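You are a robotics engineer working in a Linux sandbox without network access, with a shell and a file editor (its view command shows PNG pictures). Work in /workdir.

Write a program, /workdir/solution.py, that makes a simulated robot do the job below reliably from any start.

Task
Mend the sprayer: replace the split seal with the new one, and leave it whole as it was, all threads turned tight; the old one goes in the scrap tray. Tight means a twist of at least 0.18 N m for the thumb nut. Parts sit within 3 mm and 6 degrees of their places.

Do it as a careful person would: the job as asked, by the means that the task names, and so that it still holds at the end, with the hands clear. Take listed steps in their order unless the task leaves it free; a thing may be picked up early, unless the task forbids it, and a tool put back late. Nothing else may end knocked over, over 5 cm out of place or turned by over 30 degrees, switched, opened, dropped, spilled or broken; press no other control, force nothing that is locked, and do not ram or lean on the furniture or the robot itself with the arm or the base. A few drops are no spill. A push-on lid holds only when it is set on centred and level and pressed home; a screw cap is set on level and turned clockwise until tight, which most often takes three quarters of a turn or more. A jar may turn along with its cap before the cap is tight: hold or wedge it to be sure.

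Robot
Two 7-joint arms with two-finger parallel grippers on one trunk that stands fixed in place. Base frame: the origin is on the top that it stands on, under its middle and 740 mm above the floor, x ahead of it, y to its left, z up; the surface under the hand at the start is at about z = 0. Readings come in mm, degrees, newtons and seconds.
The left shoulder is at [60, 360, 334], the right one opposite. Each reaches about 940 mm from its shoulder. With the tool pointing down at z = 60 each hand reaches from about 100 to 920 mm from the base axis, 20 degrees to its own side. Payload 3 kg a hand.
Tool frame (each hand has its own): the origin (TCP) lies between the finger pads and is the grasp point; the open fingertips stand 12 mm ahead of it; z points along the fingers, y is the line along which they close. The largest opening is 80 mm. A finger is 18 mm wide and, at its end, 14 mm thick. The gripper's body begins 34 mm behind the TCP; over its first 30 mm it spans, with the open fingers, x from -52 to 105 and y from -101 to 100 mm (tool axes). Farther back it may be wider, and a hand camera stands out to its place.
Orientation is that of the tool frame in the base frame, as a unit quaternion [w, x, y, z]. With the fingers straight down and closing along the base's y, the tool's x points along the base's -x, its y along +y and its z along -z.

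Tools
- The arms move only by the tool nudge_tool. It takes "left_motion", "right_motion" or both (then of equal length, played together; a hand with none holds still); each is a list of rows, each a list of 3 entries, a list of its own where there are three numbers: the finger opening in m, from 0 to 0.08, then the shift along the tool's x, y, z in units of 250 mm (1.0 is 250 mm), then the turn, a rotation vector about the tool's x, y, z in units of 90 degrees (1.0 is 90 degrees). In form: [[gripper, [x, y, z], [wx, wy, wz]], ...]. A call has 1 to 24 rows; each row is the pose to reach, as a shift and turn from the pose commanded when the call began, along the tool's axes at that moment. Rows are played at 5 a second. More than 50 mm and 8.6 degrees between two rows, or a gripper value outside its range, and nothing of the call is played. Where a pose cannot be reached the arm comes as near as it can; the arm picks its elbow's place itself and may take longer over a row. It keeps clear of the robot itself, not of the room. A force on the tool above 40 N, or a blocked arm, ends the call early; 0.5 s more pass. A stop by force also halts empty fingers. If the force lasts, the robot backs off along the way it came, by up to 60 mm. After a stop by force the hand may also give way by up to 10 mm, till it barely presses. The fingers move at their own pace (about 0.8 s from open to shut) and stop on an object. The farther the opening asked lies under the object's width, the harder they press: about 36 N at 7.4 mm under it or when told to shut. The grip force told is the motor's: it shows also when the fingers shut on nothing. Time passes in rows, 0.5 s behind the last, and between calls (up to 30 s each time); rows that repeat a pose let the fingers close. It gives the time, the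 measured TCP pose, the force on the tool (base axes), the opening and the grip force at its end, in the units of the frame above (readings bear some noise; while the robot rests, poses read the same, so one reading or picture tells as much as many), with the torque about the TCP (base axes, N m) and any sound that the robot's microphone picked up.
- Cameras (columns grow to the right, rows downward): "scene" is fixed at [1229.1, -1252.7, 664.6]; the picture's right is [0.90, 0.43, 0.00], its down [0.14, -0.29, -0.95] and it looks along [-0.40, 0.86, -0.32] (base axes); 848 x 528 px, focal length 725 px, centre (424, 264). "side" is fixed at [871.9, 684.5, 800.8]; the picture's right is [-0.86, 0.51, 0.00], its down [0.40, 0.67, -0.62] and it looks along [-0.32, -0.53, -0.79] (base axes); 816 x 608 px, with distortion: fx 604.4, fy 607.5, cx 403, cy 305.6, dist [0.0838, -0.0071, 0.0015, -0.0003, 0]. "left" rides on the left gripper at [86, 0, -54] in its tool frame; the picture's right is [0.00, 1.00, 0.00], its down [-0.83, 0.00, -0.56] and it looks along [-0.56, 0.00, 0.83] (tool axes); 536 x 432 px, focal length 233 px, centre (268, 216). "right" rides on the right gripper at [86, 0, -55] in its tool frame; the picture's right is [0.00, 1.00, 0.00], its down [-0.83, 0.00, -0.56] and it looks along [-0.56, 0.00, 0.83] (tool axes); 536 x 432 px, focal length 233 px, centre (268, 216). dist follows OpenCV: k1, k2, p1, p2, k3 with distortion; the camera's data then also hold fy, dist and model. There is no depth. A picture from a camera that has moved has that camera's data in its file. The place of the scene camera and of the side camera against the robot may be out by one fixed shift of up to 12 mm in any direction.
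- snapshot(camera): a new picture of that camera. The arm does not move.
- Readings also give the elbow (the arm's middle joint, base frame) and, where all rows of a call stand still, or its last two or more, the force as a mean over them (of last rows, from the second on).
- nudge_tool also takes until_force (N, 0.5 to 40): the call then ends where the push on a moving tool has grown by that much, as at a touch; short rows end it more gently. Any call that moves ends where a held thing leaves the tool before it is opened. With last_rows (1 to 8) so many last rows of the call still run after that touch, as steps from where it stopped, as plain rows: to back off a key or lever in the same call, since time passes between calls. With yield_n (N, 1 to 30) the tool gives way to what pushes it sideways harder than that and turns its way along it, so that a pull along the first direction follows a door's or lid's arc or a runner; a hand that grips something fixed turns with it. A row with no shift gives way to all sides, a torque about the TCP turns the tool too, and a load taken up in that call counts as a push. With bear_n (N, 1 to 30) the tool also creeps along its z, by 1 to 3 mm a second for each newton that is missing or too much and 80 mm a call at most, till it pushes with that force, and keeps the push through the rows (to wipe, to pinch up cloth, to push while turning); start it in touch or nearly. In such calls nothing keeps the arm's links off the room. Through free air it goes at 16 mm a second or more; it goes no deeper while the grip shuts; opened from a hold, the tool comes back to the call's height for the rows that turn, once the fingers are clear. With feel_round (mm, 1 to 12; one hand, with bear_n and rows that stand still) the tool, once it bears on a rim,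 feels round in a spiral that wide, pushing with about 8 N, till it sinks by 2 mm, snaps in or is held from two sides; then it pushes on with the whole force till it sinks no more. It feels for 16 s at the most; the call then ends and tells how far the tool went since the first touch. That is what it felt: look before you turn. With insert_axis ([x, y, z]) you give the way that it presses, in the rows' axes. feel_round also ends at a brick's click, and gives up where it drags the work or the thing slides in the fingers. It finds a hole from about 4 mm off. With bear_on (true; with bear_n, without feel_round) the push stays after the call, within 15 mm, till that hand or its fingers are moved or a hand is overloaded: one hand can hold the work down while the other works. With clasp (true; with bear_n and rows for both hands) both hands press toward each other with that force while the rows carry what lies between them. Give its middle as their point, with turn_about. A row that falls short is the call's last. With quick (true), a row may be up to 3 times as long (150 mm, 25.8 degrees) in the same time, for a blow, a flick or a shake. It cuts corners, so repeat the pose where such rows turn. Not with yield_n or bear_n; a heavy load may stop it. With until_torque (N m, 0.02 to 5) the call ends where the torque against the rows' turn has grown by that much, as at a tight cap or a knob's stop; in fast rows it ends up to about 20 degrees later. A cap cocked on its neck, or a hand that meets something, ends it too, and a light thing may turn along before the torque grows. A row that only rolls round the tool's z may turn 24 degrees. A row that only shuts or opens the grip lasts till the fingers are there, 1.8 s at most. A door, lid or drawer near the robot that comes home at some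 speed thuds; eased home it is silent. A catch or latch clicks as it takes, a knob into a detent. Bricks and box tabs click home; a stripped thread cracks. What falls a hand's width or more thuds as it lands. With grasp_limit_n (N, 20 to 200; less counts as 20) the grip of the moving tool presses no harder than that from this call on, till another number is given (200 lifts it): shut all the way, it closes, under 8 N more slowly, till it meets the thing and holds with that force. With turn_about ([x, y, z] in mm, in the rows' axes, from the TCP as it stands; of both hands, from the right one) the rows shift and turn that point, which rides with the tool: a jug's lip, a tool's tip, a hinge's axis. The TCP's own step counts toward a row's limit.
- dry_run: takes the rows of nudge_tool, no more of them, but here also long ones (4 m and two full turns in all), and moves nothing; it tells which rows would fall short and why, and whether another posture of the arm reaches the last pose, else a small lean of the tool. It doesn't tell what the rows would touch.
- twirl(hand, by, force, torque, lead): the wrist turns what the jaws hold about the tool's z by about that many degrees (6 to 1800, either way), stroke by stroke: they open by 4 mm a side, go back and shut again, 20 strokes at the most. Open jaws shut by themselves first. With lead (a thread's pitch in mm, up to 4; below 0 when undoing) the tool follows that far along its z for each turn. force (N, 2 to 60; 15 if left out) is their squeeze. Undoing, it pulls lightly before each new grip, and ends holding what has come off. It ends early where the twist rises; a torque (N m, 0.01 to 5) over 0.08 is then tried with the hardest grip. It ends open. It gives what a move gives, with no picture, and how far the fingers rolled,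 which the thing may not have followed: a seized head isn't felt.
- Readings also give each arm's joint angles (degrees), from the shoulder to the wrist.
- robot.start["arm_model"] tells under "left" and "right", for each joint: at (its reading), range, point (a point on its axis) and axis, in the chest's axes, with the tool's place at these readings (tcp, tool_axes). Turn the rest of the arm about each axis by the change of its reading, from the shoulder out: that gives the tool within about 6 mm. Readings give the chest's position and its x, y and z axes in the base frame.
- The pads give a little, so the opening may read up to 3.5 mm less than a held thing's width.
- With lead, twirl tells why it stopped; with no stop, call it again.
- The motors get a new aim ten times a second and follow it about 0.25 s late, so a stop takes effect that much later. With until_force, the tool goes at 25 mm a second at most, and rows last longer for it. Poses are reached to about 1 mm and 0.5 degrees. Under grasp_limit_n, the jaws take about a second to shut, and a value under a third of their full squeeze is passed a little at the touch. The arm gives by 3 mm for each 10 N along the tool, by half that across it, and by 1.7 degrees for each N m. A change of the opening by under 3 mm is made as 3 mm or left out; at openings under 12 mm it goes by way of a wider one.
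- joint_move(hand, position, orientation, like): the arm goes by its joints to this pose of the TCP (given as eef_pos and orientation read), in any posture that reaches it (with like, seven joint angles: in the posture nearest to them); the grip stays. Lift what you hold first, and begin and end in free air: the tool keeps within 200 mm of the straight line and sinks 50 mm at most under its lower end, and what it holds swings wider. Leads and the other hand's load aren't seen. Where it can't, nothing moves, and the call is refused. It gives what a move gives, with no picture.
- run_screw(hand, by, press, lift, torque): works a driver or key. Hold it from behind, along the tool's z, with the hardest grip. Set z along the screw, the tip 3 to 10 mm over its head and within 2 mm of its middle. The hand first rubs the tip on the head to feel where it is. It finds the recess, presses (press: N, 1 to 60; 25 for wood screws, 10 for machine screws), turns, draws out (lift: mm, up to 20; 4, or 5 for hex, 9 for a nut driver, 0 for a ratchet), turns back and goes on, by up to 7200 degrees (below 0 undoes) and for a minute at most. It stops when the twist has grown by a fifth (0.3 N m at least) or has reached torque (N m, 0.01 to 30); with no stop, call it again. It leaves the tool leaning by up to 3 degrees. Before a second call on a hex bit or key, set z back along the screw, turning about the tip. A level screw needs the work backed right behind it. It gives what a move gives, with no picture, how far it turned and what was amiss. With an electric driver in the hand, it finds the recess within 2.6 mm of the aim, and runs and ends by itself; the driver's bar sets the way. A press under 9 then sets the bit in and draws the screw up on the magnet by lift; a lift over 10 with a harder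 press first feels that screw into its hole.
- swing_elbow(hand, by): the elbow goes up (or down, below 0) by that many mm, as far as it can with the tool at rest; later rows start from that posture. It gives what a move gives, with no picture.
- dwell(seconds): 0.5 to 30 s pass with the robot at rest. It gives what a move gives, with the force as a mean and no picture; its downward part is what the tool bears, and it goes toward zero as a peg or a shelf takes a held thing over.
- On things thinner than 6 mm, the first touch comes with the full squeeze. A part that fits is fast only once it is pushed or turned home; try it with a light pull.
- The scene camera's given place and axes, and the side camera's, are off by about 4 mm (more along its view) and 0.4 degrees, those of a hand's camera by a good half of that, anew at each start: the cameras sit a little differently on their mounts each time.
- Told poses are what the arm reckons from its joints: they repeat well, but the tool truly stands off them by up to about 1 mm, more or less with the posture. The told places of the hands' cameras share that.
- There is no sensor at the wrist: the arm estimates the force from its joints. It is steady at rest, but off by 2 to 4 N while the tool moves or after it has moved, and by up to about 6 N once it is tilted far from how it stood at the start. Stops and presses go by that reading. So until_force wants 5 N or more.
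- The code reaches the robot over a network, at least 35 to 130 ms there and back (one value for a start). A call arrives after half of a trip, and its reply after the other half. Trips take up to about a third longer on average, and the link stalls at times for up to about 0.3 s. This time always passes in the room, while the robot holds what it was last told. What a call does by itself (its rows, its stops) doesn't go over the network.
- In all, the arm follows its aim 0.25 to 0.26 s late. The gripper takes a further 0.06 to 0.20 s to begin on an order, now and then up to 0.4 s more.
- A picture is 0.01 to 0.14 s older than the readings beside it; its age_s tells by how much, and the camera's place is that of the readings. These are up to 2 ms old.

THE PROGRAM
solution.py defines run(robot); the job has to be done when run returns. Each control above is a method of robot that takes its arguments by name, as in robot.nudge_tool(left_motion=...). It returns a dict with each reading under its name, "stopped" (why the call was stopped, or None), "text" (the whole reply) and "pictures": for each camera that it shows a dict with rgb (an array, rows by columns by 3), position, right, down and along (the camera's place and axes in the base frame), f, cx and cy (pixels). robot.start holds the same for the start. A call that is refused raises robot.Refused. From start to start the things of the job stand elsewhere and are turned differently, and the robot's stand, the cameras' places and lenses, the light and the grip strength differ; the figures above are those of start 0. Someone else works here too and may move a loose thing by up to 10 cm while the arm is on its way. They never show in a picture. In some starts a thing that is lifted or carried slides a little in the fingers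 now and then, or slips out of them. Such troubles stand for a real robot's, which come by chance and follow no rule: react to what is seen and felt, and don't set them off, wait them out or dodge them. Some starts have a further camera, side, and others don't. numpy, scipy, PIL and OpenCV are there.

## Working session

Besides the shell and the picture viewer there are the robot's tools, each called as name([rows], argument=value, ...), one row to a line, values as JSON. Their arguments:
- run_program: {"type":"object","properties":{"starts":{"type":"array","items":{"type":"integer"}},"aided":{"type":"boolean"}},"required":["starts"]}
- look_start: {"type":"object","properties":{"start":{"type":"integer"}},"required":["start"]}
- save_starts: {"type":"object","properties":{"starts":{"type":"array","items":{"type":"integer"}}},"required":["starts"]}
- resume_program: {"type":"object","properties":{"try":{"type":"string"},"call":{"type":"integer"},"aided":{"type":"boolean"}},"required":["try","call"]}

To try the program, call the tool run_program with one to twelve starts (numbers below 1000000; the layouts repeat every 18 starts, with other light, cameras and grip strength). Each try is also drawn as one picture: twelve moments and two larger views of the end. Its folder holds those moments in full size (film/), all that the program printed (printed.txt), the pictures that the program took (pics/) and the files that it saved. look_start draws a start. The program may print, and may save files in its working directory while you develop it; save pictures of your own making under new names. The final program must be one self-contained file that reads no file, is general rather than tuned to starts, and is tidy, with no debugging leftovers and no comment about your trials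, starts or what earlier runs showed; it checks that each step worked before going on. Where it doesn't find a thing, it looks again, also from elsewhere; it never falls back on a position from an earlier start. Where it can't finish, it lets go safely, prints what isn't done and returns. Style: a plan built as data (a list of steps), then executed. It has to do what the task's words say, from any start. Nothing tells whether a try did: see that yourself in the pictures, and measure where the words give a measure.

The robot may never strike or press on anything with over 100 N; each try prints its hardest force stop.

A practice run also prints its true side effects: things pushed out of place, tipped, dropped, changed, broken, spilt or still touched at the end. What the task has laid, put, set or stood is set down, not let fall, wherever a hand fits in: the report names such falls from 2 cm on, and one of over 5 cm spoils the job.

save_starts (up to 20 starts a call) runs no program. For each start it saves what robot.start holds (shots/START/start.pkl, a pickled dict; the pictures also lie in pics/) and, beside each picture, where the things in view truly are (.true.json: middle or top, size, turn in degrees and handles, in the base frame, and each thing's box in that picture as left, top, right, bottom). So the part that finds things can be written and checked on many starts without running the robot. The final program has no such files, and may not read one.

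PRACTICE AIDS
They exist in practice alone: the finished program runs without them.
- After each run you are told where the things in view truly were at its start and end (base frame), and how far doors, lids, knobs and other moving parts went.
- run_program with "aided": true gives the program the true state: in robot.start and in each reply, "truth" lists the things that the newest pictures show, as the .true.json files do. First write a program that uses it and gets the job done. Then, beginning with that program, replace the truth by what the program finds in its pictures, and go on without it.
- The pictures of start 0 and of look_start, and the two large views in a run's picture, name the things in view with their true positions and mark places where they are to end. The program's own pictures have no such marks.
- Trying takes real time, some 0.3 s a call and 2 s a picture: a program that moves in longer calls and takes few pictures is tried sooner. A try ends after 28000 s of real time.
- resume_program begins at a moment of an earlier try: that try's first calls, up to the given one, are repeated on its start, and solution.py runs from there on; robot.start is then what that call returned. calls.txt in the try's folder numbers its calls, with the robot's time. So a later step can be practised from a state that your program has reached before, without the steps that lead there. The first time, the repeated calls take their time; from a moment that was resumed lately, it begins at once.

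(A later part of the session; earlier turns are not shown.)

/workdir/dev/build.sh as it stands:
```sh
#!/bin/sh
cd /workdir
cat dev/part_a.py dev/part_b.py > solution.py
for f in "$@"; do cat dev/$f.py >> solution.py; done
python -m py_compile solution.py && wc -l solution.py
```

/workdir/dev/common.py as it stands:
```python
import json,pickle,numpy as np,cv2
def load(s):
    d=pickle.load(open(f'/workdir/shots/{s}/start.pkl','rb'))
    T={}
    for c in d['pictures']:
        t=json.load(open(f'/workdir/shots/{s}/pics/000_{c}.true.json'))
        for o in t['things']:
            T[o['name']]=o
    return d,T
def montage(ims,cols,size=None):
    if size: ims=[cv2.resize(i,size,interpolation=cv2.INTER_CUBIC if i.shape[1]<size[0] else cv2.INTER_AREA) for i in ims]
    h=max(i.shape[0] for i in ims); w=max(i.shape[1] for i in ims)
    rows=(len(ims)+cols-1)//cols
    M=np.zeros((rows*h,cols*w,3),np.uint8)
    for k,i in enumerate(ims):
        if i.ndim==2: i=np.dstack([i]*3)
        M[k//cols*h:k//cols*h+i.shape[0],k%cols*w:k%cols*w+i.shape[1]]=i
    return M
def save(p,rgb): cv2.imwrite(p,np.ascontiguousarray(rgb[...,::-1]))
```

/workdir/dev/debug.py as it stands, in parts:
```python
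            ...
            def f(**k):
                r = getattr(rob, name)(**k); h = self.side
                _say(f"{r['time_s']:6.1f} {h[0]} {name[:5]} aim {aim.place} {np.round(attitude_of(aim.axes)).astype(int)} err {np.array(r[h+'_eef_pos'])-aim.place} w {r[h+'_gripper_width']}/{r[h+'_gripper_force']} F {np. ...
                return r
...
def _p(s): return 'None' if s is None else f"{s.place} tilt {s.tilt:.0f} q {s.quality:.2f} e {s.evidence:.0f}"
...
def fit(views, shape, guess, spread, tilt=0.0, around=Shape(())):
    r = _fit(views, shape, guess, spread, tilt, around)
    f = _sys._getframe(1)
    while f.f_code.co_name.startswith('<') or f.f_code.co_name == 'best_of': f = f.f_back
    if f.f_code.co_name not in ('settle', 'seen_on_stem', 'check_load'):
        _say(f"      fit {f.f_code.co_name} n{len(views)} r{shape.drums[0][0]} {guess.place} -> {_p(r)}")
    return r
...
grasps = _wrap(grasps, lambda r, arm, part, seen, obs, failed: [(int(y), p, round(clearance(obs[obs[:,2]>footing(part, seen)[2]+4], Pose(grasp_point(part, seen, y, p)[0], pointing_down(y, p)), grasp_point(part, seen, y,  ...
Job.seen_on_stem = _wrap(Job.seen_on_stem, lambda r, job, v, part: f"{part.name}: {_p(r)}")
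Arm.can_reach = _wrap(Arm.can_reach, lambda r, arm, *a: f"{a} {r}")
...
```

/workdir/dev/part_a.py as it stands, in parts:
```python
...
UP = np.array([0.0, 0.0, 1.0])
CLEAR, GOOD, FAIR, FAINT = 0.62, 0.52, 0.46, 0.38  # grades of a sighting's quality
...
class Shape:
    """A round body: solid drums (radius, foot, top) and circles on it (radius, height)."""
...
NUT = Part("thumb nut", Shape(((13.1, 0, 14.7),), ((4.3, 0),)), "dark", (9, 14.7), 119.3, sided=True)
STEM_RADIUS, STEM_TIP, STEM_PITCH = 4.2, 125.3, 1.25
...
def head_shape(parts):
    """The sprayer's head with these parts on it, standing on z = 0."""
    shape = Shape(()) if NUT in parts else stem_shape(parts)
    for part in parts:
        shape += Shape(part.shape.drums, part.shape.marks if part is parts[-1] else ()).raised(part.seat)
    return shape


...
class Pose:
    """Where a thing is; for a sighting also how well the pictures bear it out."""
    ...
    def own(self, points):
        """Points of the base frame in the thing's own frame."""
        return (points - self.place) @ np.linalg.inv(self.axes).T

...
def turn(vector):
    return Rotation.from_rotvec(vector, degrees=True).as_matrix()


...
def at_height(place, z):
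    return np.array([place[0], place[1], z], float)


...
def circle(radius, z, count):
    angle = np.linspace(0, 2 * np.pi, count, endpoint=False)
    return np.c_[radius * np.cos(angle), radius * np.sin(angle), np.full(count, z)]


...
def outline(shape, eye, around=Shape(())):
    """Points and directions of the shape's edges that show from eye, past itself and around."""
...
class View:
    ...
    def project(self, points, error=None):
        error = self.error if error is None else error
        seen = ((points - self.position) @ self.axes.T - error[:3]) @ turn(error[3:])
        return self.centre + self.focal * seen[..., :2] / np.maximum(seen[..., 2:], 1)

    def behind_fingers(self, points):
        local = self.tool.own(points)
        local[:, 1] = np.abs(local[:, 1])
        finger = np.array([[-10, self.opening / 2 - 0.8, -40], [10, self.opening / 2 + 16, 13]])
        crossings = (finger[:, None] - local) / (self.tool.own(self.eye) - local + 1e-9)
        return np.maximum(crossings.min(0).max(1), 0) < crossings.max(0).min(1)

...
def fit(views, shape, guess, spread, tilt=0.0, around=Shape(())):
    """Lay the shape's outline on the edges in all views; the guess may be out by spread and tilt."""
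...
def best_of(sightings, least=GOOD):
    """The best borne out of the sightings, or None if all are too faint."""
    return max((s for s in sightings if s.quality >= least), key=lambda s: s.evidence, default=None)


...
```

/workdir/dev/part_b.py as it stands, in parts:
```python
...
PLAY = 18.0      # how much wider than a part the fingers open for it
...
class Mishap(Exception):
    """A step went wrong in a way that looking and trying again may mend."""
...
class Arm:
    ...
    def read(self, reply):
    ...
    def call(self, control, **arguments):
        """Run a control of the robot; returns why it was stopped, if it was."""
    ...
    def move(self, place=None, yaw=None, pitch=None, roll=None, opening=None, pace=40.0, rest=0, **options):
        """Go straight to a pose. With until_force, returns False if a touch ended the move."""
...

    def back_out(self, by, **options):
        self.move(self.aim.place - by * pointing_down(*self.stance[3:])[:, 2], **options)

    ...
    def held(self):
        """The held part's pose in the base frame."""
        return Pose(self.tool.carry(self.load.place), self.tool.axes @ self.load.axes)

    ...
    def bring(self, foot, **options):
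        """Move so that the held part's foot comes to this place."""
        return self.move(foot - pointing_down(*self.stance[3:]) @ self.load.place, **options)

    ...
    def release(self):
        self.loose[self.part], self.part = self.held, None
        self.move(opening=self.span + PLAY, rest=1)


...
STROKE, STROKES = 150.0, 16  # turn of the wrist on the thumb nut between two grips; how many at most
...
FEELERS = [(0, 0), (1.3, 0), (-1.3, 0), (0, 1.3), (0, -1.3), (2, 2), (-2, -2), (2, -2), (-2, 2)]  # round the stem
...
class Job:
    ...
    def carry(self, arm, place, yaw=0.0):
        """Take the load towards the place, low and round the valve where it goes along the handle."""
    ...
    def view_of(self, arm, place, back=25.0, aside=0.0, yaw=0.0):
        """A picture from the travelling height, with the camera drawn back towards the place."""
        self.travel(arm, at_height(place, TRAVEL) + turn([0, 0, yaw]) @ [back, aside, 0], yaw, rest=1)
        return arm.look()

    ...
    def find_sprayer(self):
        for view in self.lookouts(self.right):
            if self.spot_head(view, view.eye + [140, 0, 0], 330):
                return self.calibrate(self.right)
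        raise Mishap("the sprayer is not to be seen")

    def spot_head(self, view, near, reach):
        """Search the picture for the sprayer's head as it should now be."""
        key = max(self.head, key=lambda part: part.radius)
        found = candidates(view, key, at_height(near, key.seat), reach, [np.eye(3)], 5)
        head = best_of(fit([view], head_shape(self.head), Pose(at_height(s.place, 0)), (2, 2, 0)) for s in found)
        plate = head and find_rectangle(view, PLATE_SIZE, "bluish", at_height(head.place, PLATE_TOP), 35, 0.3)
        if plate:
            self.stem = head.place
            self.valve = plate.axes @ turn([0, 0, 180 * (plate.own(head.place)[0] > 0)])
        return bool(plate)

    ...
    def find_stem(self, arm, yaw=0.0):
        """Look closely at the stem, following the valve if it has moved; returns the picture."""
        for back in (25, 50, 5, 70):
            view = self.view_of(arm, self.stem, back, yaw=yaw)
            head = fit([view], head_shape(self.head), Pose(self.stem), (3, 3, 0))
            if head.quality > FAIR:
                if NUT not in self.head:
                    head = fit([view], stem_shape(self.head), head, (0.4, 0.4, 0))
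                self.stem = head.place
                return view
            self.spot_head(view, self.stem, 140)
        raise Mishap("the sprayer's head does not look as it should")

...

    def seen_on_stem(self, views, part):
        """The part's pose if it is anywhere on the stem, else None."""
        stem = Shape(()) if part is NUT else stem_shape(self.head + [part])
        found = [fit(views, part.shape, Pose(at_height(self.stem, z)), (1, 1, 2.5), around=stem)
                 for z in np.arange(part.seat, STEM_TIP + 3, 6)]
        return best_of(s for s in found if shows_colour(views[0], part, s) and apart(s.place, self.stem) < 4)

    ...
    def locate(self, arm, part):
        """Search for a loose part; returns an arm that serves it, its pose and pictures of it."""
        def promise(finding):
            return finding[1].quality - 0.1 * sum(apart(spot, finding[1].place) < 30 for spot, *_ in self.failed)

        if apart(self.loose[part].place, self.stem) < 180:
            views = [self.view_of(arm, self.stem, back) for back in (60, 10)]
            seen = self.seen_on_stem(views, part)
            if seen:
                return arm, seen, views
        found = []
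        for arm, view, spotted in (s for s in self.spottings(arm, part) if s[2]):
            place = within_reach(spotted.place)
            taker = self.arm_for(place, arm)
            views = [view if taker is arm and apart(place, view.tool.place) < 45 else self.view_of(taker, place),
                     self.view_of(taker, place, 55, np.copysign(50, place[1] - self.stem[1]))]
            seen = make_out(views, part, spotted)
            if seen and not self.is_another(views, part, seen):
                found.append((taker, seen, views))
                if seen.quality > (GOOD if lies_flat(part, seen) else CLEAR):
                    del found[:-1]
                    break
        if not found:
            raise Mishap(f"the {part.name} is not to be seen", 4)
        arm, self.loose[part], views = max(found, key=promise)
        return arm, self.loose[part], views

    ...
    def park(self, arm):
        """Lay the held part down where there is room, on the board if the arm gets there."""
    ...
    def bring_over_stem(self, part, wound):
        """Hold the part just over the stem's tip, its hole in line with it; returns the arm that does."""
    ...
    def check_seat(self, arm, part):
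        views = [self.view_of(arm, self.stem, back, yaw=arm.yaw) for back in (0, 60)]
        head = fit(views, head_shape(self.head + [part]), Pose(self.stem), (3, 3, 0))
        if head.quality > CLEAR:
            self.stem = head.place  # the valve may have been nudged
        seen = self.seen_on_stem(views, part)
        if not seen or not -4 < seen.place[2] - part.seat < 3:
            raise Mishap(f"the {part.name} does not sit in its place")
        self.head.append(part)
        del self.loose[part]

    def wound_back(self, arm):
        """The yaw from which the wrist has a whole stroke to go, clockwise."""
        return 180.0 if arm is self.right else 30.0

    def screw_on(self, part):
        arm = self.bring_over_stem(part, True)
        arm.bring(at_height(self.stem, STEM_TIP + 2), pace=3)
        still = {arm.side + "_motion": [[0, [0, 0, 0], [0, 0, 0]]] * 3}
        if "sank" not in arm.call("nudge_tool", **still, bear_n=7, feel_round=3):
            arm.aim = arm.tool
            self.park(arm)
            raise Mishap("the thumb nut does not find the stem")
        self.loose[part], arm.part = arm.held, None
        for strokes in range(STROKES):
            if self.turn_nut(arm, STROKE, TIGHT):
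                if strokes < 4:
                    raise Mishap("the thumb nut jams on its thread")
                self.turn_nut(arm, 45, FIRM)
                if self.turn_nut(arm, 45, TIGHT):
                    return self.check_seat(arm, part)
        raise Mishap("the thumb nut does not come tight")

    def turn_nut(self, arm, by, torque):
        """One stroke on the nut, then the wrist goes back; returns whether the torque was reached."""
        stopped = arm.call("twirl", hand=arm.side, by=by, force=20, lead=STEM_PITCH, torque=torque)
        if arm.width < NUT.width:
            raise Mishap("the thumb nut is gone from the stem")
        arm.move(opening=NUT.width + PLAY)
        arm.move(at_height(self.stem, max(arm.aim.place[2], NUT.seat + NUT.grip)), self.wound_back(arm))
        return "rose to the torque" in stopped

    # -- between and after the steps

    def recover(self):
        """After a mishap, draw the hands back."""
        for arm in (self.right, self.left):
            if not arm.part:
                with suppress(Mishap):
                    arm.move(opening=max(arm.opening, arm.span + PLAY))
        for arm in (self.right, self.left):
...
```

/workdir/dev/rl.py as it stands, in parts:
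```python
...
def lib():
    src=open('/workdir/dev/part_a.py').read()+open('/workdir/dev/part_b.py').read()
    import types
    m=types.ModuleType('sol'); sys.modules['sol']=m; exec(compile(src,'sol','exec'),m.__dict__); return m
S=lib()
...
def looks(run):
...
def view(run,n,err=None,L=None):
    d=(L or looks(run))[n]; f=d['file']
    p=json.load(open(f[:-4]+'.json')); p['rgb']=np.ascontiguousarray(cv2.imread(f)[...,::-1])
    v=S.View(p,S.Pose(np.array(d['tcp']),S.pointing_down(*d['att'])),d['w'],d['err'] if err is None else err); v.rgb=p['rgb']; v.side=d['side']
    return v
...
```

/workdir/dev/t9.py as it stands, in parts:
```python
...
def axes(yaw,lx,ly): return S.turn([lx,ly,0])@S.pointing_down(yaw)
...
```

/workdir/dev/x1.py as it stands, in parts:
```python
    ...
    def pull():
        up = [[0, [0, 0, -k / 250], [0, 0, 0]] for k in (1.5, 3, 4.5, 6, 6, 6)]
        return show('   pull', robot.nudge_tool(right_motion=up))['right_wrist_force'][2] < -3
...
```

```bash
cd /workdir; cp dev/part_b.py dev/bak_b2.py; python - <<'E'
import re
s=open('dev/part_b.py').read()
old=s[s.index("    def screw_on(self, part):"):s.index("        for strokes in range(STROKES):")]
new='''    def screw_on(self, part):
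        arm = self.bring_over_stem(part, True)
        for shift in FEELERS:
            arm.bring(at_height(self.stem, STEM_TIP + 3) + at_height(shift, 0), pace=3)
            if self.start_thread(arm):
                break
            arm.move(arm.aim.place + 3 * UP, self.wound_back(arm))
        else:
            self.park(arm)
            raise Mishap("the thumb nut does not take the thread")
        self.stem = at_height(arm.held.place, 0)
        arm.release()
        self.wind_back(arm)
'''
s=s.replace(old,new)
old=s[s.index("    def turn_nut(self, arm, by, torque):"):s.index("    # -- between and after the steps")]
new='''    def start_thread(self, arm):
        """Press the nut on the tip for a quarter turn; returns whether it then holds against a light pull."""
        turning = [(0, twist) for twist in np.arange(7.5, 91, 7.5)]
        arm.screw([(0, 0)] * 9 + turning, bear_n=7, turn_about=at_height(arm.load.place, 0).tolist())
        pressed = arm.tool.place[2]
        arm.screw([(-lift, 0) for lift in (1.5, 3, 4.5, 6, 6, 6)])
        if arm.tool.place[2] > pressed + 1.3:
            return False
        arm.screw([(2.5, 0)])
        return True

    def turn_nut(self, arm, by, torque):
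        """One stroke on the nut; returns whether the torque was reached."""
        stopped = arm.call("twirl", hand=arm.side, by=by, force=20, lead=STEM_PITCH, torque=torque)
        if arm.width < NUT.width:
            raise Mishap("the thumb nut is gone from the stem")
        self.wind_back(arm)
        return "rose to the torque" in stopped

    def wind_back(self, arm):
        arm.move(opening=NUT.width + PLAY)
        arm.move(at_height(self.stem, max(arm.aim.place[2], NUT.seat + NUT.grip)), self.wound_back(arm))

'''
s=s.replace(old,new)
s=s.replace('''    def back_out(self, by, **options):
''','''    def screw(self, steps, **options):
        """Go through steps along and about the fingers' line, wherever what the hand meets lets it."""
        rows = [[self.opening / 1000, [0, 0, ahead / 250], [0, 0, twist / 90]] for ahead, twist in steps]
        self.call("nudge_tool", **{self.side + "_motion": rows}, **options)
        self.aim = self.tool

    def back_out(self, by, **options):
''')
# follow the valve
old=s[s.index("    def seen_on_stem(self, views, part):"):s.index("        stem = Shape(()) if part is NUT")]
new='''    def seen_on_stem(self, arm, part, yaw=0.0):
        """Look at the stem, following the valve if it has moved; the part's pose if it is on it, else None."""
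        for _ in range(2):
            views = [self.view_of(arm, self.stem, back, yaw=yaw) for back in (0, 60)]
            heads = (self.head, self.head + [part])
            head = best_of(fit(views, head_shape(parts), Pose(self.stem), (7, 7, 0)) for parts in heads)
            if head:
                self.stem = head.place
                break
            if not any(self.spot_head(views[-1], self.stem, 140, parts) for parts in heads):
                break
'''
s=s.replace(old,new)
s=s.replace('''            views = [self.view_of(arm, self.stem, back) for back in (60, 10)]
            seen = self.seen_on_stem(views, part)
            if seen:
                return arm, seen, views
''','''            seen = self.seen_on_stem(arm, part)
            if seen:
                return arm, seen, []
''')
s=s.replace('''        views = [self.view_of(arm, self.stem, back, yaw=arm.yaw) for back in (0, 60)]
        head = fit(views, head_shape(self.head + [part]), Pose(self.stem), (3, 3, 0))
        if head.quality > CLEAR:
            self.stem = head.place  # the valve may have been nudged
        seen = self.seen_on_stem(views, part)
''','''        seen = self.seen_on_stem(arm, part, arm.yaw)
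''')
s=s.replace('''    def spot_head(self, view, near, reach):
        """Search the picture for the sprayer's head as it should now be."""
        key = max(self.head, key=lambda part: part.radius)
''','''    def spot_head(self, view, near, reach, parts):
        """Search the picture for the sprayer's head with these parts on it."""
        key = max(parts, key=lambda part: part.radius)
''')
s=s.replace("head = best_of(fit([view], head_shape(self.head), Pose(at_height(s.place, 0)), (2, 2, 0)) for s in found)","head = best_of(fit([view], head_shape(parts), Pose(at_height(s.place, 0)), (2, 2, 0)) for s in found)")
s=s.replace("if self.spot_head(view, view.eye + [140, 0, 0], 330):","if self.spot_head(view, view.eye + [140, 0, 0], 330, self.head):")
s=s.replace("            self.spot_head(view, self.stem, 140)\n","            self.spot_head(view, self.stem, 140, self.head)\n")
open('dev/part_b.py','w').write(s)
E
diff dev/bak_b2.py dev/part_b.py | head -150; grep -h "check_seat" runs/030_start14/log.txt runs/029_start1*/log.txt | cut -c1-160 | head -30
```

```text
104a105,110
>     def screw(self, steps, **options):
>         """Go through steps along and about the fingers' line, wherever what the hand meets lets it."""
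>         rows = [[self.opening / 1000, [0, 0, ahead / 250], [0, 0, twist / 90]] for ahead, twist in steps]
>         self.call("nudge_tool", **{self.side + "_motion": rows}, **options)
>         self.aim = self.tool
> 
368c374
<             if self.spot_head(view, view.eye + [140, 0, 0], 330):
---
>             if self.spot_head(view, view.eye + [140, 0, 0], 330, self.head):
372,374c378,380
<     def spot_head(self, view, near, reach):
<         """Search the picture for the sprayer's head as it should now be."""
<         key = max(self.head, key=lambda part: part.radius)
---
>     def spot_head(self, view, near, reach, parts):
>         """Search the picture for the sprayer's head with these parts on it."""
>         key = max(parts, key=lambda part: part.radius)
376c382
<         head = best_of(fit([view], head_shape(self.head), Pose(at_height(s.place, 0)), (2, 2, 0)) for s in found)
---
>         head = best_of(fit([view], head_shape(parts), Pose(at_height(s.place, 0)), (2, 2, 0)) for s in found)
405c411
<             self.spot_head(view, self.stem, 140)
---
>             self.spot_head(view, self.stem, 140, self.head)
440,441c446,456
<     def seen_on_stem(self, views, part):
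<         """The part's pose if it is anywhere on the stem, else None."""
---
>     def seen_on_stem(self, arm, part, yaw=0.0):
>         """Look at the stem, following the valve if it has moved; the part's pose if it is on it, else None."""
>         for _ in range(2):
>             views = [self.view_of(arm, self.stem, back, yaw=yaw) for back in (0, 60)]
>             heads = (self.head, self.head + [part])
>             head = best_of(fit(views, head_shape(parts), Pose(self.stem), (7, 7, 0)) for parts in heads)
>             if head:
>                 self.stem = head.place
>                 break
>             if not any(self.spot_head(views[-1], self.stem, 140, parts) for parts in heads):
>                 break
482,483c497
<             views = [self.view_of(arm, self.stem, back) for back in (60, 10)]
<             seen = self.seen_on_stem(views, part)
---
>             seen = self.seen_on_stem(arm, part)
485c499
<                 return arm, seen, views
---
>                 return arm, seen, []
715,719c729
<         views = [self.view_of(arm, self.stem, back, yaw=arm.yaw) for back in (0, 60)]
<         head = fit(views, head_shape(self.head + [part]), Pose(self.stem), (3, 3, 0))
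<         if head.quality > CLEAR:
<             self.stem = head.place  # the valve may have been nudged
<         seen = self.seen_on_stem(views, part)
---
>         seen = self.seen_on_stem(arm, part, arm.yaw)
731,734c741,746
<         arm.bring(at_height(self.stem, STEM_TIP + 2), pace=3)
<         still = {arm.side + "_motion": [[0, [0, 0, 0], [0, 0, 0]]] * 3}
<         if "sank" not in arm.call("nudge_tool", **still, bear_n=7, feel_round=3):
<             arm.aim = arm.tool
---
>         for shift in FEELERS:
>             arm.bring(at_height(self.stem, STEM_TIP + 3) + at_height(shift, 0), pace=3)
>             if self.start_thread(arm):
>                 break
>             arm.move(arm.aim.place + 3 * UP, self.wound_back(arm))
>         else:
736,737c748,751
<             raise Mishap("the thumb nut does not find the stem")
<         self.loose[part], arm.part = arm.held, None
---
>             raise Mishap("the thumb nut does not take the thread")
>         self.stem = at_height(arm.held.place, 0)
>         arm.release()
>         self.wind_back(arm)
746a761,771
>     def start_thread(self, arm):
>         """Press the nut on the tip for a quarter turn; returns whether it then holds against a light pull."""
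>         turning = [(0, twist) for twist in np.arange(7.5, 91, 7.5)]
>         arm.screw([(0, 0)] * 9 + turning, bear_n=7, turn_about=at_height(arm.load.place, 0).tolist())
>         pressed = arm.tool.place[2]
>         arm.screw([(-lift, 0) for lift in (1.5, 3, 4.5, 6, 6, 6)])
>         if arm.tool.place[2] > pressed + 1.3:
>             return False
>         arm.screw([(2.5, 0)])
>         return True
> 
748c773
<         """One stroke on the nut, then the wrist goes back; returns whether the torque was reached."""
---
>         """One stroke on the nut; returns whether the torque was reached."""
751a777,780
>         self.wind_back(arm)
>         return "rose to the torque" in stopped
> 
>     def wind_back(self, arm):
754d782
<         return "rose to the torque" in stopped
```

```bash
cd /workdir; python - <<'E'
s=open('dev/part_b.py').read()
s=s.replace('''        self.stem = at_height(arm.held.place, 0)
        arm.release()
        self.wind_back(arm)
''','''        self.stem, self.loose[part], arm.part = at_height(arm.held.place, 0), arm.held, None
''')
old=s[s.index("    def turn_nut(self, arm, by, torque):"):s.index("    # -- between and after the steps")]
new='''    def turn_nut(self, arm, by, torque):
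        """Wind the open hand back, then give the nut one stroke; returns whether the torque was reached."""
        arm.move(opening=NUT.width + PLAY)
        arm.move(at_height(self.stem, max(arm.aim.place[2], NUT.seat + NUT.grip)), self.wound_back(arm))
        stopped = arm.call("twirl", hand=arm.side, by=by, force=20, lead=STEM_PITCH, torque=torque)
        if arm.width < NUT.width:
            raise Mishap("the thumb nut is gone from the stem")
        return "rose to the torque" in stopped

'''
s=s.replace(old,new)
open('dev/part_b.py','w').write(s)
d=open('dev/debug.py').read()
d=d.replace("lambda r, job, v, part: f\"{part.name}: {_p(r)}\")","lambda r, job, arm, part, *a: f\"{part.name}: {_p(r)} stem {job.stem}\")")
d=d.replace("if f.f_code.co_name not in ('settle', 'seen_on_stem', 'check_load'):","if f.f_code.co_name not in ('settle', 'seen_on_stem', 'check_load') or spread[0] == 7:")
open('dev/debug.py','w').write(d)
E
dev/build.sh debug
```

```text
1425 solution.py
```

run_program(starts=[642,238], aided=true)

```text
start 642: the program ran to its end; ended at 743 s after 377 calls; force stops 0; side effects: none; picture: runs/036_start642/film.png
truly, at the start (base frame, mm): spray valve middle [527.0, -48.0, 63.0], turned 86.0 degrees; new seal middle [413.0, -331.0, 21.0], turned 86.0 degrees; brass diffuser middle [530.0, -14.0, 89.0], turned 86.0 degrees; rubber bumper middle [530.0, -14.0, 101.0], turned 86.0 degrees; spray face middle [530.0, -14.0, 110.0], turned 86.0 degrees; thumb nut middle [530.0, -14.0, 126.0], turned 86.0 degrees; split seal middle [530.0, -14.0, 80.0], turned 86.0 degrees; spray scrap top [570.0, 331.0, 4.0], turned 108.0 degrees; scrap tray middle [570.0, 331.0, 14.0], turned 108.0 degrees; white parts board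 middle [513.0, -338.0, 8.0], turned 86.0 degrees
truly, at the end (base frame, mm): spray valve middle [527.0, -48.0, 63.0], turned 87.0 degrees; new seal middle [529.0, -14.0, 79.0], turned 72.0 degrees; brass diffuser middle [528.0, -14.0, 89.0], turned 87.0 degrees; rubber bumper middle [528.0, -14.0, 101.0], turned 86.0 degrees; spray face middle [528.0, -14.0, 110.0], turned 75.0 degrees; thumb nut middle [529.0, -14.0, 126.0], turned 33.0 degrees; split seal middle [568.0, 333.0, 9.0], turned 74.0 degrees; spray scrap top [570.0, 331.0, 4.0], turned 108.0 degrees; white parts board middle [513.0, -338.0, 8.0], turned 86.0 degrees; scrap tray middle [570.0, 331.0, 14.0], turned 108.0 degrees
put on the spray face: the spray face slipped out of the fingers
Done: the sprayer has its new seal, the thumb nut is tight, the old seal is in the tray.

start 238: the program ran to its end; ended at 744 s after 359 calls; force stops 0; side effects: none; picture: runs/036_start238/film.png
truly, at the start (base frame, mm): spray valve middle [539.0, 54.0, 63.0], turned 85.0 degrees; new seal middle [419.0, -228.0, 21.0], turned 85.0 degrees; brass diffuser middle [542.0, 87.0, 89.0], turned 85.0 degrees; rubber bumper middle [542.0, 87.0, 101.0], turned 85.0 degrees; spray face middle [542.0, 87.0, 110.0], turned 85.0 degrees; thumb nut middle [542.0, 87.0, 126.0], turned 85.0 degrees; split seal middle [542.0, 87.0, 80.0], turned 85.0 degrees; spray scrap top [585.0, 371.0, 4.0], turned 123.0 degrees; scrap tray middle [585.0, 371.0, 14.0], turned 123.0 degrees; white parts board middle [519.0, -236.0, 8.0], turned 85.0 degrees
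truly, at the end (base frame, mm): spray valve middle [539.0, 54.0, 63.0], turned 85.0 degrees; new seal middle [542.0, 87.0, 79.0], turned 84.0 degrees; brass diffuser middle [542.0, 87.0, 89.0], turned 83.0 degrees; rubber bumper middle [542.0, 87.0, 101.0], turned 83.0 degrees; spray face middle [542.0, 87.0, 110.0], turned 83.0 degrees; thumb nut middle [542.0, 87.0, 126.0], turned 35.0 degrees; split seal middle [585.0, 369.0, 9.0], turned 85.0 degrees; spray scrap top [585.0, 371.0, 4.0], turned 123.0 degrees; scrap tray middle [585.0, 371.0, 14.0], turned 123.0 degrees; white parts board middle [519.0, -236.0, 8.0], turned 85.0 degrees
Done: the sprayer has its new seal, the thumb nut is tight, the old seal is in the tray.
```

```bash
cd /workdir; for s in 642 238; do awk '/===== screw/{f=1} f' runs/036_start$s/log.txt | grep -v "look " | cut -c1-170 | head -36; grep "seen_on_stem" runs/036_start$s/log.txt | cut -c1-170; done
```

```text
===== screw the thumb nut tight
 512.6 r nudge aim [ 523.2 -289.7  165. ] [0 0 0] err [-0.7  0.3 -0.1] w 36.7/0.2 F [-1.4  1.7  0.7] q [7 0 8]  
      spot_part thumb nut near [ 498.2 -289.7    4. ] askew False: [ 498.4 -290.4    5.4] tilt 0 q 0.88 e 39 (0.5s)
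 514.3 r nudge aim [ 553.4 -340.4  165. ] [0 0 0] err [-0.2  0.3  0.2] w 36.7/0.0 F [-0.7  1.4  0.6] q [ 4 -2  2]  
      make_out thumb nut: [ 497.7 -290.2    8. ] tilt 0 q 0.90 e 80 axis [0. 0. 1.] (2.4s)
      grasps [(0, 0, 35), (-5, 0, 37), (5, 0, 34)] (0.3s)
      can_reach (array([ 497.7, -290.2,   22. ]), np.int64(0), 0) True (0.0s)
 518.1 r nudge aim [ 497.7 -290.2  165. ] [0 0 0] err [0.3 0.1 0. ] w 44.6/0.0 F [-0.5  0.3  0.6] q [8 1 9]  
 519.3 r nudge aim [ 497.7 -290.2   84. ] [0 0 0] err [ 0.1  0.8 -0.2] w 44.6/0.1 F [-0.8  1.2  2. ] q [8 1 9]  
 521.2 r nudge aim [ 497.7 -290.2   54. ] [0 0 0] err [-0.7  0.2 -0.2] w 44.6/0.1 F [-0.9  0.9  1.2] q [ 8  0 10]  
      make_out thumb nut: [ 496.9 -290.2    8.4] tilt 0 q 0.88 e 117 axis [0. 0. 1.] (2.9s)
      fit confirm n1 r13.1 [ 496.9 -290.2    8.4] -> [ 497.9 -290.1    8.4] tilt 0 q 0.85 e 36
 525.0 r nudge aim [ 496.9 -290.2   44.4] [0 0 0] err [-1.   0.3  0.2] w 44.6/0.1 F [-0.4  0.7  1.7] q [ 8  0 10]  
 527.3 r nudge aim [ 496.9 -290.2   22.4] [0 0 0] err [ 0.1  0.2 -0.4] w 44.6/0.0 F [-1.2  0.5  1.6] q [ 8  0 10]  
      fit confirm n1 r13.1 [ 496.9 -290.2    8.4] -> [ 497.1 -290.2    8.4] tilt 0 q 0.73 e 27
 529.0 r nudge aim [ 496.9 -290.1   22.2] [0 0 0] err [-0.1  0.4 -0.2] w 25.9/33.2 F [-2.  -0.4  1.9] q [7 1 9]  
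 530.2 r nudge aim [ 496.9 -290.    57.2] [0 0 0] err [-0.4 -0.2  0.4] w 25.9/33.2 F [-1.2  0.8 -1.5] q [7 1 9]  
      check_load [-3.4  0.7 15.2] tilt 180 q 0.70 e 0 square True (0.0s)
 535.3 r nudge aim [ 452.7 -192.2   68.5] [158   0   0] err [ 0.3 -0.3  0.1] w 25.9/32.8 F [-0.2  0.7  0.6] q [ -15   33 -113]  
 536.4 r nudge aim [ 446.7 -178.9   70. ] [180   0   0] err [ 0.4 -0.6 -0.3] w 25.9/33.2 F [-0.8 -0.2 -1.1] q [ -19   38 -131]  
 538.1 r nudge aim [433.6  -7.6 165. ] [180   0   0] err [-0.4  0.3 -0.2] w 25.9/33.3 F [-1.7  1.3  1.8] q [ -10   52 -122]  
 539.3 r nudge aim [503.4 -14.2 165. ] [180   0   0] err [-0.1 -0.1 -0.6] w 25.9/33.3 F [-1.4  1.1  0.9] q [  -8   47 -125]  
      fit find_stem n1 r4.2 [528.4 -14.2   0. ] -> [527.9 -14.2   0. ] tilt 0 q 0.80 e 147
      fit find_stem n1 r4.2 [527.9 -14.2   0. ] -> [528.1 -14.    0. ] tilt 0 q 0.62 e 14
      check_load [-5.  -0.2 15.2] tilt 180 q 0.80 e 0 square True (0.1s)
 540.3 r nudge aim [533.1 -14.2 154.5] [180   0   0] err [-0.2 -0.1 -0.4] w 25.9/32.4 F [-1.6  0.8  0.2] q [  -6   44 -125]  
 541.2 r nudge aim [533.1 -14.2 145.5] [180   0   0] err [0.2 0.4 0.7] w 25.9/32.6 F [0.1 0.3 1.8] q [  -5   43 -124]  
 542.0 r nudge aim [533.1 -14.2 143.5] [180   0   0] err [0.1 0.6 0.1] w 25.9/33.3 F [-1.7  0.   1. ] q [  -5   43 -124]  
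 546.8 r nudge aim [533.1 -14.  143.5] [180   0   0] err [-3.8 -3.2 -6.1] w 25.7/33.2 F [3.8 6.6 3.3] q [  9  26 -42]  
 548.5 r nudge aim [529.3 -17.2 137.4] [90  0  0] err [-1.2  0.2  0.1] w 25.7/32.8 F [ 3.9  9.2 -7.9] q [  9  26 -42]  
 549.3 r nudge aim [528.1 -17.  137.5] [90  0  0] err [ 0.   0.  -0.1] w 25.7/33.3 F [ 3.7  8.3 -3.6] q [  9  26 -42]  
 551.0 r nudge aim [528.1 -17.  137.4] [90  0  0] err [-0.4 -2.1  0.4] w 43.7/0.0 F [-2.   2.1  1.9] q [  9  26 -42]  
 553.9 r nudge aim [528.3 -11.9 137.5] [180   0   0] err [-0.5 -1.6  1. ] w 43.7/0.1 F [0.1 1.9 1.1] q [  -4   42 -124]  
 562.3 r twirl aim [528.1 -12.5 137.9] [180   0   0] err [ 0.6 -1.8 -0.4] w 40.8/0.1 F [-1.8  1.6  1.9] q [20 16 12] 150.0 
 563.6 r nudge aim [528.7 -14.3 137.5] [30  0  0] err [ 0.   0.  -0.1] w 43.7/0.0 F [-1.7  1.6  1.9] q [20 16 12]  
 568.1 r nudge aim [528.3 -11.9 137.5] [180   0   0] err [-0.6 -0.7  0.2] w 43.7/0.0 F [-0.6  1.3  0.8] q [  -3   41 -124]  
      fit seen_on_stem n2 r4.2 [529. -14.   0.] -> [528.7 -13.7   0. ] tilt 0 q 0.49 e 40
      fit seen_on_stem n2 r4.2 [529. -14.   0.] -> [529.2 -14.2   0. ] tilt 0 q 0.71 e 164
      seen_on_stem new seal: [529.2 -14.3  74.8] tilt 0 q 0.84 e 103 stem [529.2 -14.2   0. ] (0.5s)
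      fit seen_on_stem n2 r4.2 [529.2 -14.4   0. ] -> [528.9 -14.2   0. ] tilt 0 q 0.65 e 137
      fit seen_on_stem n2 r4.2 [529.2 -14.4   0. ] -> [528.8 -14.3   0. ] tilt 0 q 0.82 e 244
      seen_on_stem diffuser: [528.3 -14.4  83.8] tilt 0 q 0.86 e 92 stem [528.8 -14.3   0. ] (0.4s)
      fit seen_on_stem n2 r4.2 [528.3 -14.    0. ] -> [528.5 -13.7   0. ] tilt 0 q 0.45 e 38
      fit seen_on_stem n2 r4.2 [528.3 -14.    0. ] -> [528.  -14.2   0. ] tilt 0 q 0.85 e 265
      seen_on_stem bumper: [527.9 -14.2  95.3] tilt 0 q 0.88 e 200 stem [528.  -14.2   0. ] (0.5s)
      fit seen_on_stem n2 r4.2 [528.2 -14.4   0. ] -> [528.2 -14.2   0. ] tilt 0 q 0.78 e 225
      fit seen_on_stem n2 r4.2 [528.2 -14.4   0. ] -> [528.4 -14.2   0. ] tilt 0 q 0.86 e 319
      seen_on_stem spray face: [529.1 -14.2 101.8] tilt 0 q 0.89 e 161 stem [528.4 -14.2   0. ] (0.4s)
      fit seen_on_stem n2 r4.2 [528.3 -11.9   0. ] -> [527.4 -13.7   0. ] tilt 0 q 0.55 e 115
      fit seen_on_stem n2 r17.6 [528.3 -11.9   0. ] -> [527.4 -13.7   0. ] tilt 0 q 0.87 e 249
      seen_on_stem thumb nut: [526.7 -13.5 117.6] tilt 0 q 0.79 e 54 stem [527.4 -13.7   0. ] (0.3s)
===== screw the thumb nut tight
 509.7 r nudge aim [ 531.7 -186.6  165. ] [0 0 0] err [0.5 0.1 0.5] w 37.1/0.0 F [ 0.8  1.5 -3.8] q [14  5 20]  
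      spot_part thumb nut near [ 506.7 -186.6    4. ] askew False: [ 506.5 -186.7    6.3] tilt 0 q 0.94 e 42 (0.5s)
 511.6 r nudge aim [ 561.5 -236.7  165. ] [0 0 0] err [ 0.3 -0.1  0. ] w 37.1/0.0 F [ 0.7 -0.1 -1.4] q [11  2 14]  
      make_out thumb nut: [ 505.9 -186.5    7.1] tilt 0 q 0.93 e 85 axis [0. 0. 1.] (2.1s)
      grasps [(0, 0, 34), (-5, 0, 35), (5, 0, 32)] (0.3s)
      can_reach (array([ 505.9, -186.5,   22. ]), np.int64(0), 0) True (0.0s)
 515.3 r nudge aim [ 505.9 -186.5  165. ] [0 0 0] err [0.1 0.3 0.4] w 44.1/0.0 F [ 0.6  1.1 -2.4] q [15  6 22]  
 516.5 r nudge aim [ 505.9 -186.5   84. ] [0 0 0] err [0.6 0.3 0.2] w 44.1/0.1 F [ 1.8 -0.5 -2.4] q [15  5 23]  
 518.5 r nudge aim [ 505.9 -186.5   54. ] [0 0 0] err [-0.3 -0.1  0.2] w 44.1/0.1 F [ 0.8  0.5 -2.4] q [16  4 24]  
      make_out thumb nut: [ 506.  -186.4    7.3] tilt 0 q 0.88 e 115 axis [0. 0. 1.] (2.9s)
      fit confirm n1 r13.1 [ 506.  -186.4    7.3] -> [ 506.  -186.5    7.3] tilt 0 q 0.82 e 34
 522.4 r nudge aim [ 506.  -186.4   44. ] [0 0 0] err [ 0.1  0.  -0.1] w 44.1/0.0 F [ 1.6  2.4 -2.2] q [17  3 25]  
 524.8 r nudge aim [ 506.  -186.4   22. ] [0 0 0] err [-0.4  0.5  0.4] w 44.1/0.0 F [ 2.2  1.2 -2.7] q [17  2 25]  
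      fit confirm n1 r13.1 [ 506.  -186.4    8. ] -> [ 506.1 -186.5    8. ] tilt 0 q 0.75 e 29
 526.2 r nudge aim [ 505.9 -186.2   22.1] [0 0 0] err [ 0.4 -0.4  0.4] w 25.5/33.8 F [ 2.2  1.9 -1.3] q [17  3 25]  
 527.4 r nudge aim [ 506.  -186.4   57.3] [0 0 0] err [-0.6 -0.3 -0.4] w 25.5/33.6 F [ 1.7  1.9 -3.3] q [16  4 24]  
      check_load [-0.8  0.6 14.5] tilt 180 q 0.66 e 0 square True (0.0s)
 532.7 r nudge aim [465.1 -90.2  68.5] [158   0   0] err [ 0.5  0.3 -0.3] w 25.5/34.4 F [ 2.4  0.3 -2. ] q [ -8  37 -99]  
 533.9 r nudge aim [459.6 -77.1  70. ] [180   0   0] err [-0.4  0.6  0.6] w 25.5/33.9 F [ 1.6  0.9 -2. ] q [ -10   41 -116]  
 535.5 r nudge aim [446.5  94.3 165. ] [180   0   0] err [-1.2 -0.8  0.3] w 25.5/33.9 F [ 1.2  0.5 -1.9] q [   3   48 -110]  
 537.5 r nudge aim [516.3  87.7 165. ] [180   0   0] err [0.1 0.3 1. ] w 25.5/34.3 F [ 1.   3.1 -1.7] q [   4   45 -115]  
      fit find_stem n1 r4.2 [541.3  87.7   0. ] -> [541.   87.7   0. ] tilt 0 q 0.80 e 141
      fit find_stem n1 r4.2 [541.   87.7   0. ] -> [541.3  87.7   0. ] tilt 0 q 0.58 e 12
      check_load [-2.6 -0.6 16. ] tilt 178 q 0.82 e 0 square True (0.1s)
 538.6 r nudge aim [543.8  87.1 155.3] [180   0   0] err [-0.   0.3  0.7] w 25.5/33.9 F [ 0.5  0.2 -3.2] q [   5   43 -117]  
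 540.4 r nudge aim [543.8  87.1 146.3] [180   0   0] err [-0.   0.1 -1. ] w 25.5/34.0 F [ 2.4  2.  -3.1] q [   5   42 -116]  
 541.2 r nudge aim [543.8  87.1 144.3] [180   0   0] err [-0.   0.2 -0.3] w 25.5/34.0 F [ 2.1  0.5 -2.9] q [   5   42 -116]  
 546.0 r nudge aim [543.8  87.2 144.2] [180   0   0] err [-1.7 -1.  -6. ] w 25.5/34.3 F [2.7 3.  6.8] q [ 19  26 -34]  
 547.8 r nudge aim [542.1  86.2 138.2] [90  0  0] err [0.  0.  0.1] w 25.5/33.6 F [ 7.5  7.7 -5.4] q [ 19  26 -34]  
 548.6 r nudge aim [542.1  86.2 138.3] [90  0  0] err [ 0.   0.  -0.1] w 25.5/34.4 F [5.3 5.1 1.4] q [ 19  26 -34]  
 550.4 r nudge aim [542.1  86.2 138.2] [90  0  0] err [-1.8 -1.2 -1.9] w 44.8/0.0 F [ 2.1  1.  -2.5] q [ 19  26 -34]  
 553.4 r nudge aim [542.7  88.8 137.5] [180   0   0] err [-1.8 -0.8 -1.4] w 44.8/0.1 F [ 1.3 -1.  -2.1] q [   7   41 -116]  
 562.4 r twirl aim [542.1  88.5 137. ] [180   0   0] err [ 0.2 -1.  -0.9] w 40.9/0.0 F [ 2.   0.6 -2.6] q [29 14 19] 150.0 
 563.7 r nudge aim [542.3  87.5 136.1] [30  0  0] err [ 0.   0.  -0.1] w 43.8/0.2 F [ 2.   0.6 -2.7] q [29 14 19]  
 568.3 r nudge aim [542.7  88.8 136.1] [180   0   0] err [-0.4 -0.3 -0.4] w 43.8/0.0 F [ 0.4  3.6 -2.8] q [   7   40 -117]  
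      fit seen_on_stem n2 r4.2 [542.3  87.8   0. ] -> [541.4  87.9   0. ] tilt 0 q 0.45 e 29
      fit seen_on_stem n2 r4.2 [542.3  87.8   0. ] -> [541.7  88.    0. ] tilt 0 q 0.67 e 145
      seen_on_stem new seal: [541.8  88.2  75.2] tilt 0 q 0.83 e 91 stem [541.7  88.    0. ] (0.4s)
      fit seen_on_stem n2 r4.2 [541.8  88.1   0. ] -> [541.8  87.9   0. ] tilt 0 q 0.66 e 136
      fit seen_on_stem n2 r4.2 [541.8  88.1   0. ] -> [541.7  87.8   0. ] tilt 0 q 0.84 e 243
      seen_on_stem diffuser: [541.5  87.4  83.7] tilt 0 q 0.83 e 85 stem [541.7  87.8   0. ] (0.5s)
      fit seen_on_stem n2 r4.2 [541.6  88.    0. ] -> [541.6  87.9   0. ] tilt 0 q 0.40 e 9
      fit seen_on_stem n2 r4.2 [541.6  88.    0. ] -> [541.1  87.9   0. ] tilt 0 q 0.86 e 267
      seen_on_stem bumper: [541.   87.9  95.1] tilt 0 q 0.88 e 200 stem [541.1  87.9   0. ] (0.5s)
      fit seen_on_stem n2 r4.2 [541.4  87.7   0. ] -> [541.3  87.7   0. ] tilt 0 q 0.79 e 229
      fit seen_on_stem n2 r4.2 [541.4  87.7   0. ] -> [541.3  87.7   0. ] tilt 0 q 0.87 e 318
      seen_on_stem spray face: [541.3  87.5 102. ] tilt 0 q 0.88 e 154 stem [541.3  87.7   0. ] (0.4s)
      fit seen_on_stem n2 r4.2 [542.7  88.8   0. ] -> [541.3  87.5   0. ] tilt 0 q 0.54 e 103
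      fit seen_on_stem n2 r17.6 [542.7  88.8   0. ] -> [541.3  87.5   0. ] tilt 0 q 0.86 e 237
      seen_on_stem thumb nut: [540.6  87.7 117.9] tilt 0 q 0.79 e 53 stem [541.3  87.5   0. ] (0.3s)
```

```bash
cd /workdir; for d in runs/0[23]*; do [ -f $d/log.txt ] && { echo -n "$d: "; awk '/===== screw/{f=1} f' $d/log.txt | grep check_load | sed 's/ *check_load //; s/ e [0-9-]* square.*//' | head -4 | tr '\n' '|'; echo; }; done | grep tilt; cat dev/rl.py
```

```text
runs/021_start30: [-2.6  0.5 14.5] tilt 180 q 0.71|[-1.9 -0.3 14.5] tilt 180 q 0.75|
runs/021_start31: [ 0.1 -0.8 -0.5] tilt 0 q 0.76|[-2.6  0.5  1.4] tilt 2 q 0.77|[-0.  -0.4 16.2] tilt 180 q 0.66|[ 0.1  0.1 16.2] tilt 180 q 0.65|
runs/022_start2: [-1.5  0.8 14.3] tilt 180 q 0.65|[-1.4 -0.4 14. ] tilt 178 q 0.81|
runs/024_start0: [-0.1 -0.1 14.2] tilt 180 q 0.69|[-0.5  0.3 14.2] tilt 180 q 0.80|
runs/024_start1: [-0.2 -0.2 13.9] tilt 180 q 0.67|[-0.2  0.  15. ] tilt 179 q 0.85|
runs/024_start3: [-0.3  0.1 14.2] tilt 180 q 0.67|[-2.1 -0.  14.2] tilt 180 q 0.81|
runs/024_start4: [-0.9 -0.2 14.5] tilt 180 q 0.69|[-4.8  0.5 -8.1] tilt 30 q 0.68|[-0.5 -1.  13.3] tilt 176 q 0.85|[ 0.  -0.6 14.2] tilt 180 q 0.66|
runs/025_start5: [-0.6  0.1 13.9] tilt 180 q 0.69|[ 0.9  0.2 13.9] tilt 180 q 0.83|
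runs/026_start7: [-8.   1.6  7.4] tilt 117 q 0.44|[2.5 0.8 2.5] tilt 65 q 0.46|[8.9 0.6 0.5] tilt 67 q 0.76|[ 9.1 -0.3  0.8] tilt 67 q 0.81|
runs/026_start9: [-0.5  0.2 -0.8] tilt 0 q 0.73|[-1.9  1.   1.8] tilt 3 q 0.72|[-4.9 -0.4 16.4] tilt 135 q 0.74|[-5.9 -0.8 15.4] tilt 135 q 0.76|
runs/028_start10: [-2.  -0.1  0.9] tilt 1 q 0.62|[-0.8  0.6  1.4] tilt 2 q 0.69|[-2.4  0.3 15.3] tilt 180 q 0.63|[-2.  -0.  15.2] tilt 180 q 0.65|
runs/028_start8: [-0.1 -0.6 14.1] tilt 180 q 0.65|[ 0.7  0.2 14.1] tilt 180 q 0.82|[-0.3 -0.3 14.4] tilt 180 q 0.63|[-0.5 -0.2 14.4] tilt 180 q 0.62|
runs/029_start11: [-2.  -0.8 14.2] tilt 180 q 0.68|[-0.5  0.2 14. ] tilt 178 q 0.84|
runs/029_start12: [-5.8  0.1 15.3] tilt 165 q 0.83|[-7.1  0.4 15. ] tilt 165 q 0.80|[-0.2  0.3 14.3] tilt 180 q 0.66|[ 0.6  0.1 14.3] tilt 180 q 0.83|
runs/030_start14: [-1.3  0.6 14.4] tilt 180 q 0.70|[-2.9  0.4 14.4] tilt 180 q 0.84|[-2.6 -0.4 14.3] tilt 180 q 0.85|[-2.8 -0.3 10.8] tilt 180 q 0.85|
runs/036_start238: [-0.8  0.6 14.5] tilt 180 q 0.66|[-2.6 -0.6 16. ] tilt 178 q 0.82|
runs/036_start642: [-3.4  0.7 15.2] tilt 180 q 0.70|[-5.  -0.2 15.2] tilt 180 q 0.80|
# reload the views of a debug run
import sys,re,glob,json,cv2,numpy as np
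sys.path.insert(0,'/workdir/dev')
from common import *
import importlib.util
def lib():
    src=open('/workdir/dev/part_a.py').read()+open('/workdir/dev/part_b.py').read()
    import types
    m=types.ModuleType('sol'); sys.modules['sol']=m; exec(compile(src,'sol','exec'),m.__dict__); return m
S=lib()
np.set_printoptions(suppress=True,linewidth=200,precision=2)
def looks(run):
    fs=sorted(f for f in glob.glob(f'/workdir/runs/{run}/pics/*.png') if not f.split('/')[-1].startswith('000_')); fs.sort(key=lambda f:int(f.split('/')[-1].split('_')[0]))
    out={}
    for l in open(f'/workdir/runs/{run}/log.txt'):
        m=re.match(r'\s+look (\d+) (\w+) tcp (\[.*?\]) yaw (\S+) pitch (\S+) w (\S+) err (\[.*\])',l)
        if m: out[int(m[1])]=dict(side=m[2],tcp=eval(m[3]),att=(float(m[4]),float(m[5])),w=float(m[6]),err=np.array(eval(m[7])))
        m=re.match(r'\s+look (\d+) (\w+) tcp (\[.*?\]) att (\[.*?\]) w (\S+) err (\[.*\])',l)
        if m: out[int(m[1])]=dict(side=m[2],tcp=eval(m[3]),att=eval(m[4]),w=float(m[5]),err=np.array(eval(m[6])))
    off=len(fs)-len(out)
    for k in out: out[k]['file']=fs[k-1+max(off,0)]
    return out
def view(run,n,err=None,L=None):
    d=(L or looks(run))[n]; f=d['file']
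    p=json.load(open(f[:-4]+'.json')); p['rgb']=np.ascontiguousarray(cv2.imread(f)[...,::-1])
    v=S.View(p,S.Pose(np.array(d['tcp']),S.pointing_down(*d['att'])),d['w'],d['err'] if err is None else err); v.rgb=p['rgb']; v.side=d['side']
    return v
def draw(v,shape,pose,Sc=4,half=70,around=None):
    P,_=S.outline(shape,pose.own(v.eye),around or S.Shape(())); P=pose.carry(P); P=P[~v.behind_fingers(P)]
    px=v.project(P)
    c=px.mean(0).astype(int); M=np.float32([[Sc,0,Sc*(half-c[0])],[0,Sc,Sc*(half-c[1])]])
    im=cv2.warpAffine(v.rgb,M,(2*half*Sc,2*half*Sc),flags=cv2.INTER_CUBIC)
    for p in px:
        q=Sc*(p+half-c); cv2.circle(im,(int(round(q[0])),int(round(q[1]))),1,(0,255,0),-1)
    return im
```

```bash
cd /workdir; cat > dev/t60.py <<'E'
from rl import *
ims=[]
for run in ['036_start642','036_start238','030_start14']:
    L=looks(run); lines=open(f'/workdir/runs/{run}/log.txt').read().split('===== screw')[1].split('\n')
    n=None; row=[]
    for l in lines:
        m=re.match(r'\s+look (\d+)',l)
        if m: n=int(m[1])
        m=re.match(r'\s+check_load \[(.*?)\] tilt (\d+)',l)
        if m and len(row)<2:
            v=view(run,n,L=L); p=np.array(m[1].split(),float)
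            pose=S.Pose(v.tool.carry(p),v.tool.axes@S.turn([180,0,0]))
            P,_=S.outline(S.NUT.shape,pose.own(v.eye)); P=pose.carry(P); P=P[~v.behind_fingers(P)]; px=v.project(P)
            c=np.array([268,275]);Sc=4;half=55
            M=np.float32([[Sc,0,Sc*(half-c[0])],[0,Sc,Sc*(half-c[1])]])
            im=cv2.warpAffine((255*(v.rgb/255.)**0.6).astype(np.uint8),M,(2*half*Sc,2*half*Sc),flags=cv2.INTER_CUBIC)
            for q in Sc*(px+half-c): cv2.circle(im,(int(round(q[0])),int(round(q[1]))),1,(0,255,0),-1)
            row.append(im)
    ims.append(np.vstack(row))
cv2.imwrite('/workdir/out/n.png',np.hstack(ims)[...,::-1])
E
cd dev && python t60.py
```

```text
(no output)
```

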